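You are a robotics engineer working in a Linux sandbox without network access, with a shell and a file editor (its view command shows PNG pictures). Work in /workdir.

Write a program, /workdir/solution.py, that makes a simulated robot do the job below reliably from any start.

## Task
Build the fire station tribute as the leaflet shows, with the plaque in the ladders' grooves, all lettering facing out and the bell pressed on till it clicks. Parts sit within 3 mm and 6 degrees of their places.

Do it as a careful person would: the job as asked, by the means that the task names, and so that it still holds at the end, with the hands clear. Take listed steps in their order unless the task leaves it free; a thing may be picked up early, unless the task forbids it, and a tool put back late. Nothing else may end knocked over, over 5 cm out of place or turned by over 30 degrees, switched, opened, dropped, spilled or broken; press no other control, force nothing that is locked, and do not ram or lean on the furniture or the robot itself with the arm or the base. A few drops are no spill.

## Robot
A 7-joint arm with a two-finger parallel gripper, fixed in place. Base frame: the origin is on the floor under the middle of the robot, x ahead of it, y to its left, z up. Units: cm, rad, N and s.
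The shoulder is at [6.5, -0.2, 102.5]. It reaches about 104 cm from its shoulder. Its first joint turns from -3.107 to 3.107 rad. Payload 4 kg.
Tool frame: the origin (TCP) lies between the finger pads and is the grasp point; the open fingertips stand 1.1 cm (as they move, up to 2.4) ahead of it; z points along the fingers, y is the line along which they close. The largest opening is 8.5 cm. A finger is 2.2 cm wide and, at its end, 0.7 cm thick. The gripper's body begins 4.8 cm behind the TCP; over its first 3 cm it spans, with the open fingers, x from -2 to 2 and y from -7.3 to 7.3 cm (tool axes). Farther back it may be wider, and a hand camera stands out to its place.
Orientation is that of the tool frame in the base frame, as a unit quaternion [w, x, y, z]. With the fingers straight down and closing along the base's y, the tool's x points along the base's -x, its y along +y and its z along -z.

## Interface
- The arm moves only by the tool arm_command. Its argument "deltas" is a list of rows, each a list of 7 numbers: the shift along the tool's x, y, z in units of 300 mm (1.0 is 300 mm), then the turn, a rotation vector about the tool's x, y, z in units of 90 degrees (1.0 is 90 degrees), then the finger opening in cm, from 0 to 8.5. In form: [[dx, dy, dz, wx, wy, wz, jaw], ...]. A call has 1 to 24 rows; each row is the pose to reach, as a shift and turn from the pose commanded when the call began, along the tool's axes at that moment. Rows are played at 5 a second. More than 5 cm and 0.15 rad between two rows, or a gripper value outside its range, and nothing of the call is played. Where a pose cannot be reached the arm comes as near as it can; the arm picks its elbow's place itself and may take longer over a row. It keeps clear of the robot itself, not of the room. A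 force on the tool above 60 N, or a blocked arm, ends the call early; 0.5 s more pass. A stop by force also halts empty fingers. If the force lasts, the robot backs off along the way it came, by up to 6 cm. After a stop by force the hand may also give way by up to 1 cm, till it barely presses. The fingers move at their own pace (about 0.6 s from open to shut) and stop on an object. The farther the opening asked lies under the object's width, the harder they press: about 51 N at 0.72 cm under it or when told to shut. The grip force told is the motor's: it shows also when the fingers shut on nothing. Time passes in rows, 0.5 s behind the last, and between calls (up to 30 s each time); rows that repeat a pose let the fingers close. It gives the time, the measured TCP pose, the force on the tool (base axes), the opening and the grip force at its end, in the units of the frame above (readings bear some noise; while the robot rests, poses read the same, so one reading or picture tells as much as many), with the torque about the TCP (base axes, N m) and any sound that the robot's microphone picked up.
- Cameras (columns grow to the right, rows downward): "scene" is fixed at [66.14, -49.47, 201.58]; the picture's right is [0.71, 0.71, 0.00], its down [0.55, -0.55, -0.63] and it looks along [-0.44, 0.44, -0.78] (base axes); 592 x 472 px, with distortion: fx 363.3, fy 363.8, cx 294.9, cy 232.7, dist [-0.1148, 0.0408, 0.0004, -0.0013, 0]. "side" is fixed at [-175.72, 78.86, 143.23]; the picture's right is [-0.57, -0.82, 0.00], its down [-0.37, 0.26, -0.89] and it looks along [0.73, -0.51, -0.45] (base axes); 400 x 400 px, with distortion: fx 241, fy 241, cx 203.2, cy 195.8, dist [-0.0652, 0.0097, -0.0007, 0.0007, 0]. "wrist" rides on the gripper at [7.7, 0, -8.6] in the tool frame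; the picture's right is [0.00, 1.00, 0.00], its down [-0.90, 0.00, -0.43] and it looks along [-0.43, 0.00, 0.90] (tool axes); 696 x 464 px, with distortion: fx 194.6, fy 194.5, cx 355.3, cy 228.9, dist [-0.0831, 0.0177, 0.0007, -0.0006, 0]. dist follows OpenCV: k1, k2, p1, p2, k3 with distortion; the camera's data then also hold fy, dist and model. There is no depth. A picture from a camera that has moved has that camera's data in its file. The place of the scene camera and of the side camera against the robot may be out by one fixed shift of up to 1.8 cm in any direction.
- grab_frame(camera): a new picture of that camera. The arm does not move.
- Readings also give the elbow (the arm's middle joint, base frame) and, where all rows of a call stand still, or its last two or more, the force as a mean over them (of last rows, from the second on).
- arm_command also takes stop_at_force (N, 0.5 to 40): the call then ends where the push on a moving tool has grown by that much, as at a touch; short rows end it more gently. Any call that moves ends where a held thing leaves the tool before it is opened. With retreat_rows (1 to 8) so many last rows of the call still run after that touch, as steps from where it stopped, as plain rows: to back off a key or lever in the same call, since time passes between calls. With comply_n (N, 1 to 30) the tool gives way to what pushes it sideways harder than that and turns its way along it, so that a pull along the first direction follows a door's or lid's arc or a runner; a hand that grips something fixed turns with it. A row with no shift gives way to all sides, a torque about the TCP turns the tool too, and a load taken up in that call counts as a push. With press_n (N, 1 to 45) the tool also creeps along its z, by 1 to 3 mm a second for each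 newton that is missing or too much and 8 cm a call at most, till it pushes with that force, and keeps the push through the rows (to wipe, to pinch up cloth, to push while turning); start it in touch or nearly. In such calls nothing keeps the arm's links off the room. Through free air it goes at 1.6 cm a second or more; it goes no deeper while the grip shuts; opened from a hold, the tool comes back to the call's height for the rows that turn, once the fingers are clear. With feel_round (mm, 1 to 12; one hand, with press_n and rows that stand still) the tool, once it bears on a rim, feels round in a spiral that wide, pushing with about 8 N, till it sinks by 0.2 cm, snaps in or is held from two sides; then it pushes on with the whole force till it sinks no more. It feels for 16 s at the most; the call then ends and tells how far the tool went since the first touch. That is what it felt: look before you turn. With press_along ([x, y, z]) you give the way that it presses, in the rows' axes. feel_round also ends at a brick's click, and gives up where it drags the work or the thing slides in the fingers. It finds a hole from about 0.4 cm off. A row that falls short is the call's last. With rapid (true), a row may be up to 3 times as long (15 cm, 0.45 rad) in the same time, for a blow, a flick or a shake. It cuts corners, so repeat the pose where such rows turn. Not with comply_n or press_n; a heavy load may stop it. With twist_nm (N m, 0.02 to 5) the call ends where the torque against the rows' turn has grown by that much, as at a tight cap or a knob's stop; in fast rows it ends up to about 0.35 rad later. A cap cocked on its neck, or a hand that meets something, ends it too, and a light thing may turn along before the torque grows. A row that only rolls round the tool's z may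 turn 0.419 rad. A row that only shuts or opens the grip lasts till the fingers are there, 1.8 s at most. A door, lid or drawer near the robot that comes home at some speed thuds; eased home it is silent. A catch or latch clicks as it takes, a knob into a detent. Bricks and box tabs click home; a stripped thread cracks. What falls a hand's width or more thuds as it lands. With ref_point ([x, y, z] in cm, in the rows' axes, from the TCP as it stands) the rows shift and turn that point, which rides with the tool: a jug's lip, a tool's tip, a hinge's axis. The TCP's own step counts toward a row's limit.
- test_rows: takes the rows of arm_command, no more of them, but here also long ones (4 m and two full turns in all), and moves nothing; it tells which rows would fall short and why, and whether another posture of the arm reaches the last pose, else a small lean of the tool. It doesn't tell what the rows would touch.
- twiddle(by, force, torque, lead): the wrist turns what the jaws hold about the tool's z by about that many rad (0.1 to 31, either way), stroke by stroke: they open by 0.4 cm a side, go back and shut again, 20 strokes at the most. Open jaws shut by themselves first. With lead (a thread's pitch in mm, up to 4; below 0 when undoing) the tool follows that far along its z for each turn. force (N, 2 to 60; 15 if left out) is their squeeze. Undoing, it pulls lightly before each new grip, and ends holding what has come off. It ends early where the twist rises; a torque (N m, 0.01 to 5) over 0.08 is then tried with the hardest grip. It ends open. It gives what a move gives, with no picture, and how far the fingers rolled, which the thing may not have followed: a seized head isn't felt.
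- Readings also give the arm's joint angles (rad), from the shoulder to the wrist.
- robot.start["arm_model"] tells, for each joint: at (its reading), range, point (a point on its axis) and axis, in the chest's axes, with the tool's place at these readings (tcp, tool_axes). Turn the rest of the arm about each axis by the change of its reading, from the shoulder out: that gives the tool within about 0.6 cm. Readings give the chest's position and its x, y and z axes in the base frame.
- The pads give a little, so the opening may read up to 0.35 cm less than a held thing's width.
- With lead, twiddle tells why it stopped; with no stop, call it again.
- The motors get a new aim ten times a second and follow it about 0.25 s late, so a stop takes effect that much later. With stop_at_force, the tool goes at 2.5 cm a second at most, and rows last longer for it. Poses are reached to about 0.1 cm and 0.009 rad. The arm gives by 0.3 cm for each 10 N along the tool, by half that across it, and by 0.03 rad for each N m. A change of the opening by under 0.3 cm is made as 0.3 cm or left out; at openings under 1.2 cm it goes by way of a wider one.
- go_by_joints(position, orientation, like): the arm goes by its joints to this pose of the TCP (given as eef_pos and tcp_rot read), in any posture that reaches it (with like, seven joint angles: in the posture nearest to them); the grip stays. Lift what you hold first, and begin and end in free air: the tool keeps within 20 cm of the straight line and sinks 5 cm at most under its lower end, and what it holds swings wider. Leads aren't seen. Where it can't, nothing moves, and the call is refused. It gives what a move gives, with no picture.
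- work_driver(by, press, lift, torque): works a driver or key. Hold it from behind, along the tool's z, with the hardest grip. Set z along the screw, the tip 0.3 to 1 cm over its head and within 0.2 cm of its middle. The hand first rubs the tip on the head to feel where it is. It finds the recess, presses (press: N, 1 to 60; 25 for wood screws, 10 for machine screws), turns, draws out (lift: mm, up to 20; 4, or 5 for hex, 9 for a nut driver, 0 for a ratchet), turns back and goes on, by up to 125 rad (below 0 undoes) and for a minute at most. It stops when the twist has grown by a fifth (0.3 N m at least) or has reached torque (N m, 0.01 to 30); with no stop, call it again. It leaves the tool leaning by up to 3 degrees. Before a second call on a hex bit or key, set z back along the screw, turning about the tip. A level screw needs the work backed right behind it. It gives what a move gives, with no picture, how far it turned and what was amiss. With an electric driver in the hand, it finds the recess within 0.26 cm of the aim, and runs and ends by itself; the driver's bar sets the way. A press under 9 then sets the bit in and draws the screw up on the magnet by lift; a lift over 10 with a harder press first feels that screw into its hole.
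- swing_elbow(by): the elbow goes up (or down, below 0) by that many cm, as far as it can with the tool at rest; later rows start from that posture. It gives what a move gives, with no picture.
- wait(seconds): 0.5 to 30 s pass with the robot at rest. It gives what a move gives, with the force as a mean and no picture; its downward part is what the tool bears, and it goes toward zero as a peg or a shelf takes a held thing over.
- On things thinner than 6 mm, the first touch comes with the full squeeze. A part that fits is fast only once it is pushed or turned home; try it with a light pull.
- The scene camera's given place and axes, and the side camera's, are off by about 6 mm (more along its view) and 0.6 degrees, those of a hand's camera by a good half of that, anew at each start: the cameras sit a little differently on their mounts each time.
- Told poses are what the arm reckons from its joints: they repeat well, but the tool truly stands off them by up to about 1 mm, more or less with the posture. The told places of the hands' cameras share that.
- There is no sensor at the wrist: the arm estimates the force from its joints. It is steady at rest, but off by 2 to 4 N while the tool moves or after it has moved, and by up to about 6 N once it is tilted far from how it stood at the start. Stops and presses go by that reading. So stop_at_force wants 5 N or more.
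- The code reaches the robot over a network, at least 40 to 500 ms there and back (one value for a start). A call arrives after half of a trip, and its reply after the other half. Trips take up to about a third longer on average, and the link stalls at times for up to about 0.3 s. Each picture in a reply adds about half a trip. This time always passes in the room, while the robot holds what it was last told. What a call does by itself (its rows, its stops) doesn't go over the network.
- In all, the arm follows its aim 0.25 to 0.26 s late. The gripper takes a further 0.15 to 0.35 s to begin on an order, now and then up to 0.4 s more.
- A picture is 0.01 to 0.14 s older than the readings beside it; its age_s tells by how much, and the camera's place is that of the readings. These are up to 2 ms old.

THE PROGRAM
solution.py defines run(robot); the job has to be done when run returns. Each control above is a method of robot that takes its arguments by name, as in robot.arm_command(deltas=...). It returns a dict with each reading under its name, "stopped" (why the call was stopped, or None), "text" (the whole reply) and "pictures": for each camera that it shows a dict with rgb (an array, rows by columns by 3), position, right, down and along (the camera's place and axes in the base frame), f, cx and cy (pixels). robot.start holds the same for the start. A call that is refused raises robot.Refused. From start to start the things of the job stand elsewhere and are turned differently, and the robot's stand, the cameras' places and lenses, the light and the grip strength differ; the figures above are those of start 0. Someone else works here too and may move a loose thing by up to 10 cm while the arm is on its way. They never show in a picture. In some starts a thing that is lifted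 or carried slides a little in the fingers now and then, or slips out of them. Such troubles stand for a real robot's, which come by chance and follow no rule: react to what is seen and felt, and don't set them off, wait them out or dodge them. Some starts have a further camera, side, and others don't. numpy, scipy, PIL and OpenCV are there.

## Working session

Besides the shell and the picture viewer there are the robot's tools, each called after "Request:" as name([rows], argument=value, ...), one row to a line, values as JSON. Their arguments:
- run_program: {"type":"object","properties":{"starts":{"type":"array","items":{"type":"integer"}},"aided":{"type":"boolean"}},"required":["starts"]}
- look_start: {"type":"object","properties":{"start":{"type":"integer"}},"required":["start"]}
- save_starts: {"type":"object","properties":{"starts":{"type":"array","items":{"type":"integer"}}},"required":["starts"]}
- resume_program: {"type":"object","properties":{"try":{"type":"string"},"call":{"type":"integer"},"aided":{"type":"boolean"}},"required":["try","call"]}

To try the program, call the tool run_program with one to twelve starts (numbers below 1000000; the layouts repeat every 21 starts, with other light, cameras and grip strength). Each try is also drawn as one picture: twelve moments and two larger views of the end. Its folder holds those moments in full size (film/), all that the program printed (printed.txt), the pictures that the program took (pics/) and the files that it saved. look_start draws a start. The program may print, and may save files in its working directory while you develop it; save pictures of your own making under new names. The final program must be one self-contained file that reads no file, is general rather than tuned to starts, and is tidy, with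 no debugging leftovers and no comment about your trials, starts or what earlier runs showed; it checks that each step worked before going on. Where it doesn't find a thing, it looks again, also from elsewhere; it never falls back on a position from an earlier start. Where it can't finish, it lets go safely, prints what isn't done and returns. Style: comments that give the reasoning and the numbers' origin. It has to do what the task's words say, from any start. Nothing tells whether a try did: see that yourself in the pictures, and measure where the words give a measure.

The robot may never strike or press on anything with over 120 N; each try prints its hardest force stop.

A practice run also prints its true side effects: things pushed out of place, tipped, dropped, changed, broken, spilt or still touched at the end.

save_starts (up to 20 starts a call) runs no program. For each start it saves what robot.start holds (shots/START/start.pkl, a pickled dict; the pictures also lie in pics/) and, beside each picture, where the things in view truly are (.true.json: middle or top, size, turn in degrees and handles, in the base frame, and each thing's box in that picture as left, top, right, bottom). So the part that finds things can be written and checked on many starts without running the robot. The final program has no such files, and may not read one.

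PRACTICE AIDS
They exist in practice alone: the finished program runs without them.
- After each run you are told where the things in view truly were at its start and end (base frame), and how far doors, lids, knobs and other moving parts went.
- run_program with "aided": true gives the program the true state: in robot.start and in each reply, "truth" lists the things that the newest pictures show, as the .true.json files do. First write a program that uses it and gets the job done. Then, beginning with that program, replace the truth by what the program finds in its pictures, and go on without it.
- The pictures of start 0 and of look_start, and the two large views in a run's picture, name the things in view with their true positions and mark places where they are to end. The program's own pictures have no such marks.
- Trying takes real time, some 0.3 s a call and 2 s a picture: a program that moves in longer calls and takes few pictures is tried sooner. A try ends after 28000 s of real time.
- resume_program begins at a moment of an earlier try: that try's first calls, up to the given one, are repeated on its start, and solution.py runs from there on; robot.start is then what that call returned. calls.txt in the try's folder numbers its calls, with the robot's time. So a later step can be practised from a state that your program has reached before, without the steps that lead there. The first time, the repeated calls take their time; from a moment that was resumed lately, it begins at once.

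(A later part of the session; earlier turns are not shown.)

View /workdir/pics/tmp.png

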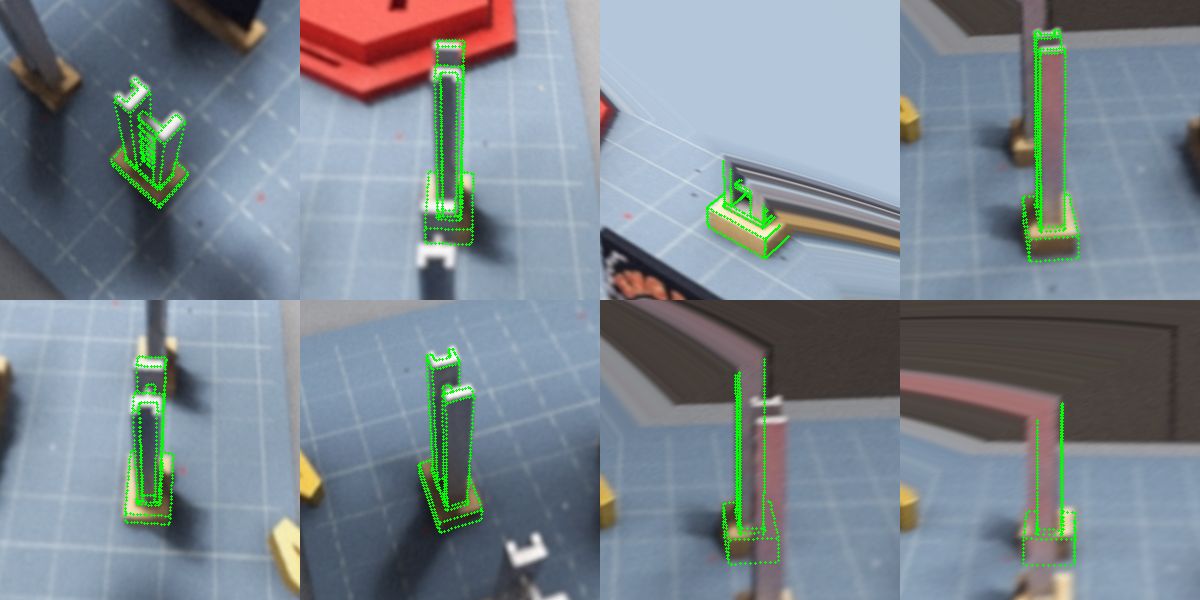

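```bash
cd /workdir && ls && wc -l src/*.py && cat mk.sh && cat src/a_geom.py src/b_view.py
```

```text
ba.py
cal0.pkl
cal6.pkl
dev.py
ed.py
exp1.py
exp2.py
exp3.py
exp4.py
exp5.py
explib.py
goon.py
lg.sh
mk.sh
pics
q.py
rec.py
replay.py
runs
sab.py
shots
solution.py
src
src_021
start0
t1.py
t10.py
t11.py
t12.py
t13.py
t14.py
t15.py
t16.py
t17.py
t2.py
t3.py
t4.py
t5.py
t6.py
t7.py
t8.py
t9.py
tab.py
truth.py
vis.py
why.py
   228 src/a_geom.py
   158 src/b_view.py
   169 src/c_parts.py
    51 src/d_hand.py
   176 src/e_arm.py
    91 src/f_base.py
   221 src/g_find.py
   295 src/h_bench.py
   287 src/i_plan.py
   455 src/j_work.py
  2131 total
#!/bin/bash
# ./mk.sh "rec.py sab.py" "extra python line"
cat src/*.py $1 > solution.py; [ -n "$2" ] && printf '\n%s\n' "$2" >> solution.py; python -c "import solution"
from functools import cached_property, lru_cache
from itertools import islice, product

import cv2
import numpy as np
from scipy.spatial import ConvexHull
from scipy.spatial.transform import Rotation

# ---------------------------------------------------------------------------------------------
# Poses are 4 x 4 matrices.  Lengths are in cm, and angles in degrees unless they are called rad.
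# ---------------------------------------------------------------------------------------------

UP = np.array([0.0, 0.0, 1.0])
SAME = np.eye(4)


def shift(x=0.0, y=0.0, z=0.0):
    pose = np.eye(4)
    pose[:3, 3] = x, y, z
    return pose


def spin(rotvec):
    pose = np.eye(4)
    pose[:3, :3] = Rotation.from_rotvec(np.radians(rotvec)).as_matrix()
    return pose


def rot_x(angle):
    return spin([angle, 0, 0])


def rot_y(angle):
    return spin([0, angle, 0])


def rot_z(angle):
    return spin([0, 0, angle])


def inv(pose):
    return np.linalg.inv(pose)


def apply(pose, points):
    return np.asarray(points, float) @ pose[:3, :3].T + pose[:3, 3]


def step_pose(six):
    """The pose for a shift and a rotation vector."""
    return shift(*six[:3]) @ spin(six[3:])


def pose_step(pose):
    """The shift and rotation vector of a pose."""
    return np.r_[pose[:3, 3], np.degrees(Rotation.from_matrix(pose[:3, :3]).as_rotvec())]


def wrap(angle):
    return (angle + 180) % 360 - 180


def heading(vector):
    return np.degrees(np.arctan2(vector[1], vector[0]))


def norm(vectors):
    return np.linalg.norm(vectors, axis=-1)


def unit(vectors):
    return vectors / np.maximum(norm(vectors), 1e-12)[..., None]


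# ---------------------------------------------------------------------------------------------
# Shapes
# ---------------------------------------------------------------------------------------------

class Shape:
    """A solid as flat faces, with the edges that a camera may see and convex blocks round it.

    An edge row holds its two ends and the normals of the two faces that meet there.  A crease
    shows from every side; any other edge only where it lies on the outline.  A block is given
    by its corners.
    """

    def __init__(self, faces=(), edges=(), crease=(), blocks=()):
        self.faces = [np.asarray(face, float) for face in faces]
        self.edges = np.asarray(edges, float).reshape(-1, 4, 3)
        self.crease = np.asarray(crease, bool)
        self.blocks = list(blocks)

    def __add__(self, other):
        return Shape(self.faces + other.faces, np.r_[self.edges, other.edges],
                     np.r_[self.crease, other.crease], self.blocks + other.blocks)

    def at(self, pose):
        edges = self.edges @ pose[:3, :3].T
        edges[:, :2] += pose[:3, 3]
        return Shape([apply(pose, face) for face in self.faces], edges, self.crease,
                     [apply(pose, block) for block in self.blocks])

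    @cached_property
    def triangles(self):
        return np.array([t for face in self.faces for t in triangulate(face)]).reshape(-1, 3, 3)

    @cached_property
    def corners(self):
        return np.concatenate(self.blocks)

    @cached_property
    def planes(self):
        """The blocks' face planes in one table, and the row where each block begins."""
        tables = [np.unique(ConvexHull(block).equations.round(4), axis=0) for block in self.blocks]
        return np.concatenate(tables), np.cumsum([0] + [len(t) for t in tables[:-1]])

    def outside(self, points):
        """How far, at least, each point lies outside; below 0 inside."""
        planes, starts = self.planes
        heights = planes[:, :3] @ points.T + planes[:, 3:]
        return np.maximum.reduceat(heights, starts).min(0)

    @lru_cache(None)
    def skin(self, spacing):
        """Points all over the surface, edges and corners among them."""
        points = []
        for a, b, c in self.triangles:
            count = int(np.ceil(max(norm(b - a), norm(c - b), norm(a - c)) / spacing))
            i, j = np.triu_indices(count + 1)
            points.append(a + np.outer(i, b - a) / count + np.outer(count - j, c - a) / count)
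        points = np.concatenate(points)
        # Of those that share a cell, the one farthest from the middle is kept.
        points = points[np.argsort(-norm(points - self.corners.mean(0)))]
        return points[np.unique(np.round(points / spacing), axis=0, return_index=True)[1]]


def triangulate(face):
    """Cuts a flat polygon into triangles by clipping its ears."""
    normal = np.cross(face, np.roll(face, -1, 0)).sum(0) if len(face) > 4 else None
    corners, triangles = list(face), []
    while len(corners) > 3:
        for i in range(len(corners)):
            ear = np.array([corners[i - 2], corners[i - 1], corners[i]])
            if normal is None:
                break
            sides = np.roll(ear, -1, 0) - ear
            inside = np.cross(sides, np.array(corners)[:, None] - ear) @ normal > 1e-9
            if np.cross(sides[0], sides[1]) @ normal > 0 and not inside.all(1).any():
                break
        triangles.append(ear)
        del corners[i - 1]
    return triangles + [np.array(corners)]


def walls(outline):
    """The corners of an anticlockwise outline, the next corners and the outward normals."""
    a = np.c_[np.asarray(outline, float), np.zeros(len(outline))]
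    b = np.roll(a, -1, 0)
    return a, b, unit(np.cross(b - a, UP))


def prism(outline, low, high):
    a, b, out = walls(outline)
    lo, hi = low * UP, high * UP
    faces, edges = [a + hi, (a + lo)[::-1]], []
    for i in range(len(a)):
        faces.append([a[i] + lo, b[i] + lo, b[i] + hi, a[i] + hi])
        edges += [[a[i] + hi, b[i] + hi, out[i], UP], [a[i] + lo, b[i] + lo, out[i], -UP],
                  [a[i] + lo, a[i] + hi, out[i], out[i - 1]]]
    return Shape(faces, edges, [True] * len(edges), [np.r_[a + lo, a + hi]])


def rim(outline, height):
    """The upper edges of a pocket."""
    a, b, out = walls(outline)
    edges = [[a[i] + height * UP, b[i] + height * UP, -out[i], UP] for i in range(len(a))]
    return Shape([], edges, [True] * len(edges))


def rectangle(length, width, x=0.0, y=0.0):
    return np.array([[-1, -1], [1, -1], [1, 1], [-1, 1]]) * [length / 2, width / 2] + [x, y]


def polygon(radius, sides):
    angles = 2 * np.pi * np.arange(sides) / sides
    return radius * np.c_[np.cos(angles), np.sin(angles)]


def box(length, width, low, high, x=0.0, y=0.0):
    return prism(rectangle(length, width, x, y), low, high)


def lathe(profile, sides=16):
    """A turned solid from (radius, height) pairs, listed from the bottom up."""
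    profile = np.array([(0, profile[0][1]), *profile, (0, profile[-1][1])], float)
    rings = [np.c_[polygon(r, sides), np.full(sides, z)] for r, z in profile]
    between = unit(np.c_[polygon(1, sides) + np.roll(polygon(1, sides), -1, 0), np.zeros(sides)])
    normals = [unit(between * dz - UP * dr) for dr, dz in np.diff(profile, axis=0)]
    faces, edges, crease = [rings[1][::-1], rings[-2]], [], []
    for k in range(1, len(profile) - 1):
        # Where the profile bends by under 50 degrees, the shading hardly changes.
        sharp = normals[k - 1][0] @ normals[k][0] < np.cos(np.radians(50))
        for i in range(sides):
            j = (i + 1) % sides
            edges.append([rings[k][i], rings[k][j], normals[k - 1][i], normals[k][i]])
            crease.append(sharp)
            if k < len(profile) - 2:
                faces.append([rings[k][i], rings[k][j], rings[k + 1][j], rings[k + 1][i]])
                edges.append([rings[k][i], rings[k + 1][i], normals[k][i], normals[k][i - 1]])
                crease.append(False)
    blocks = [np.r_[low, high] for low, high in zip(rings, rings[1:]) if high[0, 2] > low[0, 2]]
    return Shape(faces, edges, crease, blocks)


def hidden(eye, points, triangles):
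    """Which points have one of the triangles between them and the eye."""
    if not len(triangles) or not len(points):
        return np.zeros(len(points), bool)
    rays = points - eye
    a, b, c = (triangles - eye).transpose(1, 0, 2)
    volume = np.einsum("ij,ij->i", a, np.cross(b, c))
    keep = np.abs(volume) > 1e-9
    a, b, c, volume = a[keep], b[keep], c[keep], volume[keep]
    # A ray is a blend of the three corner rays; it passes the triangle if no share is negative,
    # and ends behind it if they add up to more than one.  0.5 % spares a point its own faces.
    shares = [rays @ (np.cross(p, q).T / volume) for p, q in ((b, c), (c, a), (a, b))]
    through = (shares[0] >= 0) & (shares[1] >= 0) & (shares[2] >= 0)
    return (through & (sum(shares) > 1.005)).any(1)


# ---------------------------------------------------------------------------------------------
# Pictures, and fitting shapes to their edges
# ---------------------------------------------------------------------------------------------

# The hand camera in the tool frame, from the robot's description; calibration refines it.
MOUNT = np.eye(4)
MOUNT[:3] = np.c_[[0, 1, 0], unit(np.array([-0.9027, 0, -0.4303])),
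                  unit(np.array([-0.4303, 0, 0.9027])), [7.7, 0, -8.6]]
NOTHING = np.zeros((0, 3, 3))


class View:
    """One picture with its camera's pose and lens."""

    def __init__(self, picture):
        axes = np.c_[picture["right"], picture["down"], picture["along"]]
        self.told = shift(*picture["position"])
        self.told[:3, :3] = Rotation.from_matrix(axes).as_matrix()
        self.camera = self.told
        self.tool = self.told @ inv(MOUNT)
        self.focal = np.array([picture["f"], picture.get("fy", picture["f"])])
        self.centre = np.array([picture["cx"], picture["cy"]])
        self.dist = np.asarray(picture.get("dist", np.zeros(5)), float)
        self.rgb = np.asarray(picture["rgb"], np.float32)
        self.gap, self.fingers = None, NOTHING

    @property
    def eye(self):
        return self.camera[:3, 3]

    def project(self, points):
        local = (np.asarray(points, float) - self.eye) @ self.camera[:3, :3]
        depth = np.maximum(local[..., 2], 1e-3)
        x, y = (np.clip(local[..., i] / depth, -3, 3) for i in (0, 1))
        k1, k2, p1, p2, k3 = self.dist
        r2 = x * x + y * y
        gain = 1 + r2 * (k1 + r2 * (k2 + r2 * k3))
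        bent = np.stack([x * gain + 2 * p1 * x * y + p2 * (r2 + 2 * x * x),
                         y * gain + 2 * p2 * x * y + p1 * (r2 + 2 * y * y)], -1)
        return bent * self.focal + self.centre

    def rays(self, pixels):
        lens = np.array([[self.focal[0], 0, self.centre[0]], [0, self.focal[1], self.centre[1]],
                         [0, 0, 1]])
        flat = cv2.undistortPoints(np.array(pixels, float).reshape(-1, 1, 2), lens, self.dist)
        return np.c_[flat[:, 0], np.ones(len(flat))] @ self.camera[:3, :3].T

    def inside(self, pixels, margin=2):
        size = np.array(self.rgb.shape[1::-1])
        return ((pixels > margin) & (pixels < size - 1 - margin)).all(-1)

    def sample(self, pixels, image=None):
        """Values at a 2-D array of pixel places."""
        pixels = pixels.astype(np.float32)
        return cv2.remap(self.rgb if image is None else image, pixels[..., 0], pixels[..., 1],
                         cv2.INTER_CUBIC, borderMode=cv2.BORDER_REPLICATE)


def edge_points(view, shape, pose, blockers, spacing=2.0):
    """Points, some pixels apart, on the edges that the view shows: (points, directions)."""
    eye = apply(inv(pose), view.eye)
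    a, b, n1, n2 = shape.edges.transpose(1, 0, 2)
    sight = unit(eye - (a + b) / 2)
    front1, front2 = (sight * n1).sum(1) > 0, (sight * n2).sum(1) > 0
    shown = np.where(shape.crease, front1 | front2, front1 != front2)
    a, b = a[shown], b[shown]
    length = norm(view.project(apply(pose, a)) - view.project(apply(pose, b)))
    count = np.clip(np.round(length / spacing), 1, 60).astype(int)
    owner = np.repeat(np.arange(len(a)), count)
    share = (np.arange(len(owner)) - (np.cumsum(count) - count)[owner] + 0.5) / count[owner]
    points = a[owner] + (b - a)[owner] * share[:, None]
    world = apply(pose, points)
    seen = (view.inside(view.project(world), 6) & ~hidden(eye, points, shape.triangles)
            & ~hidden(view.eye, world, np.r_[blockers, view.fingers]))
    return points[seen], unit(b - a)[owner][seen]


PROFILE_STEP = 0.25


def edge_profiles(view, points, directions, reach):
    """The colour change across each edge point: (pixels, normals, offsets, strengths)."""
    pixels = view.project(points)
    along = unit(view.project(points + 0.01 * directions) - pixels)
    normals = along[:, ::-1] * [1, -1]
    offsets = np.arange(-reach - 0.75, reach + 0.76, PROFILE_STEP)
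    line = pixels[:, None] + offsets[None, :, None] * normals[:, None]
    colours = sum(view.sample(line + side * along[:, None]) for side in (-0.9, 0, 0.9)) / 3
    change = colours[:, 6:] - colours[:, :-6]
    return pixels, normals, offsets[3:-3], norm(change) / 1.5


def edge_peaks(offsets, strengths, width):
    """The strongest change near each point: (offset in pixels, weight)."""
    middle = strengths[:, 1:-1]
    peak = (middle >= strengths[:, :-2]) & (middle > strengths[:, 2:])
    score = middle * peak * np.exp(-0.5 * (offsets[1:-1] / width) ** 2)
    rows, best = np.arange(len(score)), score.argmax(1) + 1
    # The middle of the peak's upper half is steadier under grain than its top.
    height = strengths[rows, best]
    near = np.abs(offsets - offsets[best][:, None]) <= 1.0
    mass = np.maximum(strengths - 0.7 * height[:, None], 0) * near + 1e-9
    found = (mass * offsets).sum(1) / mass.sum(1)
    weight = height ** 2 / (height ** 2 + 12.0 ** 2) * (score.max(1) > 0)
    return found, weight


def adjust(sightings, poses_of, spread, widths, blockers=NOTHING):
    """Fits numbers x, each about 0 with the given spread, till shapes meet the pictures' edges.

    A sighting is a view and a shape; poses_of(x) gives the shape's pose for each.  Each round
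    looks for edges within one of the widths (pixels).  Returns x and the share of edges met.
    """
    views, spread = [view for view, _ in sightings], np.maximum(spread, 1e-4)
    x, met = np.zeros(len(spread)), 0.0
    for width in widths:
        found = {}
        for i, ((view, shape), pose) in enumerate(zip(sightings, poses_of(x))):
            points, directions = edge_points(view, shape, pose, blockers)
            if len(points):
                pixels, normals, offsets, strengths = edge_profiles(
                    view, apply(pose, points), directions @ pose[:3, :3].T, 2 * width + 1)
                offset, weight = edge_peaks(offsets, strengths, width)
                found[i] = points, pixels + normals * offset[:, None], normals, weight
        if not found:
            return x, 0.0

        def errors(x):
            poses = poses_of(x)
            return np.concatenate([((views[i].project(apply(poses[i], points)) - seen) * across)
                                   .sum(1) for i, (points, seen, across, _) in found.items()])

        weights = np.concatenate([entry[3] for entry in found.values()])
        error = errors(x)
        slopes = np.array([(errors(x + 1e-3 * e) - error) / 1e-3 for e in np.eye(len(x))]).T
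        step = np.zeros(len(x))
        for _ in range(8):
            # Cauchy weights shed wrong edges; a right one is good to about a pixel.
            trust = weights / (1 + ((error + slopes @ step) / (0.35 * width)) ** 2)
            step = -np.linalg.solve(slopes.T @ (slopes * trust[:, None]) + np.diag(spread ** -2),
                                    slopes.T @ (trust * error) + x / spread ** 2)
        x = x + step
        met = np.mean(weights * np.exp(-((error + slopes @ step) / 0.8) ** 2))
    return x, met


def fit(views, shape, pose, spread, widths=(3, 2, 1, 1), blockers=NOTHING, frame=None):
    """The pose refined by the views, and the share of edges met.

    The spread tells how far it may shift and turn in the frame: by default level, at the shape.
    """
    frame = shift(*pose[:3, 3]) if frame is None else frame
    local = inv(frame) @ pose
    x, met = adjust([(view, shape) for view in views],
                    lambda x: [frame @ step_pose(x) @ local] * len(views), spread, widths, blockers)
    return frame @ step_pose(x) @ local, met
```

```bash
cd /workdir && cat src/c_parts.py src/d_hand.py
```

```text
# ---------------------------------------------------------------------------------------------
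# The kit.  Sizes were measured by fitting these shapes to close pictures of the parts.  A part's
# origin is the middle of its underside; x runs along it, and its lettering faces -y.  The
# base's frame has its origin on the board under the base's middle, and -y is the front.
# ---------------------------------------------------------------------------------------------

TWO = [(-1.2, -1.7), (1.2, -1.7), (1.2, -1.0), (-0.4, -1.0), (-0.4, -0.75), (1.2, 0.12),
       (1.2, 1.2), (0.7, 1.7), (-0.7, 1.7), (-1.2, 1.2), (-1.2, 0.6), (-0.46, 0.6),
       (-0.46, 1.0), (0.48, 1.0), (0.48, 0.5), (-1.2, -0.33)]
FOUR = [(0.05, -1.7), (0.8, -1.7), (0.8, -1.0), (1.25, -1.0), (1.25, -0.3), (0.8, -0.3),
        (0.8, 1.7), (-0.15, 1.7), (-1.25, -0.3), (-1.25, -1.0), (0.05, -1.0)]
FOUR_EYE = [(-0.5, -0.3), (0.05, -0.3), (0.05, 0.8)]

PLATE = box(5, 0.5, 0, 3)
PLAQUE = box(6.1, 0.4, 0, 7.4)
BEAM = box(11.2, 1.8, 0, 1.4) + lathe([(0.25, 1.4), (0.25, 2.0)], 8)
BELL = lathe([(1.4, 0), (1.33, 0.25), (1.06, 0.6), (0.94, 1.0), (0.92, 1.5), (0.86, 2.0),
              (0.68, 2.3), (0.28, 2.62), (0.28, 2.75)])
BARREL = lathe([(1.3, 0), (1.3, 0.85), (0.87, 0.97), (0.87, 3.92), (1.22, 3.92), (1.22, 4.04),
                (0.87, 4.15), (0.69, 4.75), (0.25, 5.05), (0.25, 5.5)])
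NOZZLE = lathe([(0.3, 0.87), (0.3, 1.02), (0.45, 1.02), (0.45, 1.4), (0.13, 1.62)], 8)
NOZZLES = sum((NOZZLE.at(shift(z=2.82) @ rot_z(a) @ rot_x(90)) for a in (0, 120, 240)), Shape())
HYDRANT = BARREL + NOZZLES
CAPS = np.array([p for p in NOZZLES.skin(0.25) if norm(p[:2]) > 1.1])
# A ladder is a solid foot, two rails and seven rungs; the rail on its +x side has the groove.
GROOVED = [(0.4, -0.5), (1.1, -0.5), (1.1, -0.3), (0.76, -0.3), (0.76, 0.3), (1.1, 0.3),
           (1.1, 0.5), (0.4, 0.5)]
LADDER = sum((box(1.11, 0.3, z - 0.12, z + 0.12, x=-0.155) for z in np.arange(2.4, 8.5)),
             box(2.2, 1, 0, 1.4) + box(0.39, 1, 1.4, 9.6, x=-0.905) + prism(GROOVED, 1.4, 9.6))

TIER = 3.0                                      # the height of the base's upper face
BASE = prism(polygon(10, 6), 0, 1.2) + prism(polygon(8, 6), 1.2, TIER)
POCKETS = sum([rim(rectangle(5.145, 0.66, y=-7.57), 1.2).at(rot_z(a)) for a in (-60, 0, 60)]
              + [rim(rectangle(2.27, 1.08, x, 1.6), TIER) for x in (-3.9, 3.9)],
              rim(polygon(1.567, 6) + (-5.2, -1.8), TIER))
BOARD = box(76, 33, -0.9, 0)                    # the base stands 4 cm behind its middle


def holder(length, width, height):
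    """A wooden stand; its part stands on the board, in a slot that leaves 5 mm walls."""
    return box(length, width, 0, height) + rim(rectangle(length - 1, width - 1), height)


def turns(step):
    return [rot_z(angle) for angle in range(0, 360, step)]


class Grip:
    """Two opposite faces to hold a part by.

    In the grip's frame the fingers close along y.  The pads can bear on the patch (x from, x to,
    z from, z to).  The fingers are aimed at one of the (x, z) spots, best at the first, and their
    tips go past it by deepest at most.
    """

    def __init__(self, frame, width, patch, spots, cost=0.0, deepest=1.2):
        self.frame, self.width, self.cost, self.deepest = frame, width, cost, deepest
        x, z = np.meshgrid(np.linspace(*patch[:2], 15), np.linspace(*patch[2:], 31))
        self.patch = apply(self.frame, np.c_[x.ravel(), np.zeros(x.size), z.ravel()])
        self.area = (patch[1] - patch[0]) * (patch[3] - patch[2])
        self.aims = [self.frame @ shift(x, 0, z) for x, z in spots]


class Part:
    """One part: its look, its place in the tribute, and what is known of it now.

    home is its seated pose in the base's frame and depth how far it goes down into its seat.
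    twins are the turns that leave it the same, and rests the turns on which it lies firmly.
    Let go on the board with a lean of up to slant degrees, it falls upright by itself.
    """

    def __init__(self, name, shape, colour, home, depth, grips, twins=(SAME,), rests=(SAME,),
                 slant=0, stand=None, lettered=False):
        self.name, self.shape, self.colour, self.stand = name, shape, colour, stand
        self.sign = "red" if colour == "red" else "not red"     # tells it from the base and board
        self.home, self.depth, self.grips, self.slant = home, depth, grips, slant
        self.twins, self.rests, self.lettered = list(twins), list(rests), lettered
        low, high = shape.corners.min(0), shape.corners.max(0)
        self.middle, self.size = (low + high) / 2, high - low
        self.corners = box(*self.size[:2], low[2], high[2], *self.middle[:2]).corners
        self.core = 0.75 * shape.skin(0.5) + 0.25 * self.middle
        self.pose = self.stand_pose = None
        self.last = None                        # its pose before it went missing
        self.face = None                        # its lettering, as first seen
        self.fallen = False                     # whether it may be upside down unnoticed
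        self.confirmed = False                  # whether it has been seen in its place
        self.shunned = []                       # the tool poses of failed picks
        self.absent = []                        # where it was expected, but wasn't
        self.lock = None                        # the part that goes on top and holds it in

    def lose(self):
        self.last, self.pose, self.confirmed = self.pose, None, False

    def miss(self):
        self.absent.append(self.centre)
        self.lose()

    @property
    def locked(self):
        return self.lock is not None and self.lock.confirmed

    @property
    def centre(self):
        return apply(self.pose, self.middle)

    def turned(self, turn):
        """The turn, made about the part's middle."""
        return shift(*self.middle) @ turn @ shift(*-self.middle)

    def apart(self, a, b):
        """How far its corners lie apart in two poses, at most, twins counting as the same."""
        corners = apply(inv(a) @ b, self.corners)
        return min(norm(apply(twin, self.corners) - corners).max() for twin in self.twins)


PLATE_STAND, LADDER_STAND = holder(6.17, 1.67, 0.65), holder(3.33, 2.15, 1.2)
PLAQUE_STAND = holder(7.3, 1.52, 1.35)


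def kit():
    """The parts in the order of the leaflet's steps, with the places that it shows.

    The last spots and grips of a part are only needed after a fall.
    """
    across, flatwise, flat = rot_z(90), shift(z=0.7) @ rot_x(90), [rot_x(90), rot_x(-90)]
    # The upper tier is 4 mm behind a plate's slot, so the pads hold it by their very edges.
    by_ends = Grip(across, 5, (-0.25, 0.25, 0, 3),
                   [(0, 2.3), (-0.85, 2.3), (0.85, 2.3), (0, 1.5), (0, 0.7)])
    plates = [Part(f"{colour} name plate", PLATE, colour, rot_z(side) @ shift(0, -7.57, 0.5), 0.7,
                   [by_ends, Grip(SAME, 0.5, (-2.5, 2.5, 0, 3), [(0, 2.6)], 1.5)],
                   rests=[SAME, *flat], stand=PLATE_STAND, lettered=True)
              for colour, side in (("black", -60), ("gold", 0), ("white", 60))]
    by_faces = Grip(flatwise, 1.4, (-1.1, 1.1, -1.6, 1.6), [(0, 0)], 0.5)
    sides = [SAME, *flat, rot_y(90), rot_y(-90), rot_x(180)]
    two = Part("digit 2", prism(TWO, 0, 1.4), "gold", shift(-1.61, -4.2, 2.6), 0.4,
               [Grip(SAME, 3.4, (-0.7, 0.7, 0, 1.4), [(0, 1.05), (0, 0.35)]),
                Grip(across, 2.4, (-1.35, 0.85, 0, 1.4), [(-0.25, 1.05), (-0.25, 0.35)], 0.5),
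                by_faces], rests=sides, slant=45)
    four = Part("digit 4", prism(FOUR, 0, 1.4) + rim(FOUR_EYE, 1.4), "gold",
                shift(1.63, -4.2, 2.6), 0.4,
                [Grip(SAME, 3.4, (0.05, 0.8, 0, 1.4), [(0.42, 1.05), (0.42, 0.35)]),
                 Grip(across, 2.5, (-1, -0.3, 0, 1.4), [(-0.65, 1.05), (-0.65, 0.35)], 0.5),
                 by_faces], rests=sides, slant=45)
    hydrant = Part("hydrant", HYDRANT, "gold", shift(-5.2, -1.8, 2.4), 0.6,
                   [Grip(rot_z(turn), 2.44, (-0.3, 0.3, 3.8, 4.1), [(0, 3.95)], deepest=0.5)
                    for turn in range(0, 180, 15)], turns(120), slant=12)
    ladders = [Part(f"{side} ladder", LADDER, "grey", shift(x, 1.6, 1.6) @ rot_z(turn), 1.4,
                    [Grip(SAME, 1, (-1.1, 1.1, 0, 9.6), [(0, 8.8), (0, 7.2), (0, 5.8), (0, 0.8)]),
                     Grip(across, 2.2, (-0.5, 0.5, 0, 9.6),
                          [(0, 8.8), (0, 7.2), (0, 5.8), (0, 0.8)], 0.4)],
                    rests=[SAME, *flat], stand=LADDER_STAND)
               for side, x, turn in (("left", -3.9, 0), ("right", 3.9, 180))]
    plaque = Part("plaque", PLAQUE, "black", shift(0, 1.6, TIER), 8.2,
                  [Grip(SAME, 0.4, (-3, 3, 0, 7.4), [(0, 6.4), (0, 5), (0, 3.8)]),
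                   Grip(across, 6.1, (-0.2, 0.2, 0, 7.4), [(0, 6.4), (0, 5), (0, 2.4), (0, 1)], 1)],
                  rests=flat, stand=PLAQUE_STAND, lettered=True)
    beam = Part("beam", BEAM, "red", shift(0, 1.6, 10.6), 0.6,
                [Grip(SAME, 1.8, (-5.6, 5.6, 0, 1.4), [(0, 1), (-2.2, 1), (2.2, 1)]),
                 Grip(flatwise, 1.4, (-5.6, 5.6, -0.9, 0.9), [(-2.2, 0), (2.2, 0)], 0.5)],
                turns(180), [SAME, *flat], slant=45)
    bell = Part("bell", BELL, "gold", shift(0, 1.6, 12.0), 0.6,
                [Grip(rot_z(turn), 1.86, (-0.3, 0.3, 1, 1.8),
                      [(0, 1.4)] + [(0, 2), (-0.5, 1.9), (0.5, 1.9)] * (turn == 0), deepest=0.5)
                 for turn in range(0, 180, 15)], turns(15), slant=30)
    for part, lock in zip([*ladders, plaque, beam], [plaque, plaque, beam, bell]):
        part.lock = lock
    return [*plates, two, four, hydrant, *ladders, plaque, beam, bell]


# ---------------------------------------------------------------------------------------------
# The gripper, in the tool frame: from its description and its outline in the hand camera
# ---------------------------------------------------------------------------------------------

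OPEN = 8.5


def tip_ahead(gap):
    """The fingers swing on 5.75 cm links, so their tips come forward as they close."""
    return np.sqrt(5.75 ** 2 - (gap / 2 - 0.57) ** 2) - 3.3


def slab(outline, half):
    """A convex (y, z) outline, drawn out along x."""
    outline = np.array(outline, float)
    return prism(outline[ConvexHull(outline).vertices], -half, half).at(rot_z(90) @ rot_x(90))


@lru_cache(None)
def pads(gap):
    y, tip = gap / 2, tip_ahead(gap)
    pad = slab([(y, tip), (y + 0.7, tip), (y + 0.7, tip - 3.75), (y, tip - 3.75)], 1.1)
    return pad + pad.at(rot_z(180))


@lru_cache(None)
def links(gap):
    y, tip = gap / 2, tip_ahead(gap)
    finger = (slab([(y + 0.7, tip - 1.5), (y + 1.3, tip - 2), (y + 3.15, tip - 4.9),
                    (y + 2.9, tip - 5.6), (y + 0.2, tip - 4.9), (y + 0.2, tip - 3.8)], 1.35)
              + slab([(y + 0.2, tip - 4.2), (y + 1.3, tip - 4.2), (1.9, -8), (0.7, -8)], 1.95)
              + slab([(y + 2, tip - 5), (y + 3.15, tip - 5), (6.9, -8.5), (3, -8.5)], 1.35))
    return finger + finger.at(rot_z(180)) + box(4, 4.4, -8, -4.8) + box(7.5, 5, -8.5, -7.8)


# What lies behind the fingers: the wrist, and a generous box round the camera and its bracket.
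WRIST = lathe([(5, -34), (5, -8.5)], 10) + box(9, 11, -14, -7.3, x=6)


@lru_cache(None)
def hand_points(gap, then=None):
    """Points on the hand, and for each how far a thing could reach in between it and the next.

    With a second opening, they cover all that the fingers pass on their way to it.
    """
    gaps = np.linspace(gap, then, 2 + int(abs(then - gap) / 1.5)) if then is not None else [gap]
    skins = [WRIST.skin(1.5), np.concatenate([links(g).skin(0.6) for g in gaps]),
             np.concatenate([pads(g).skin(0.25) for g in gaps])]
    return np.concatenate(skins), np.repeat([0.7, 0.25, 0], [len(skin) for skin in skins])
```

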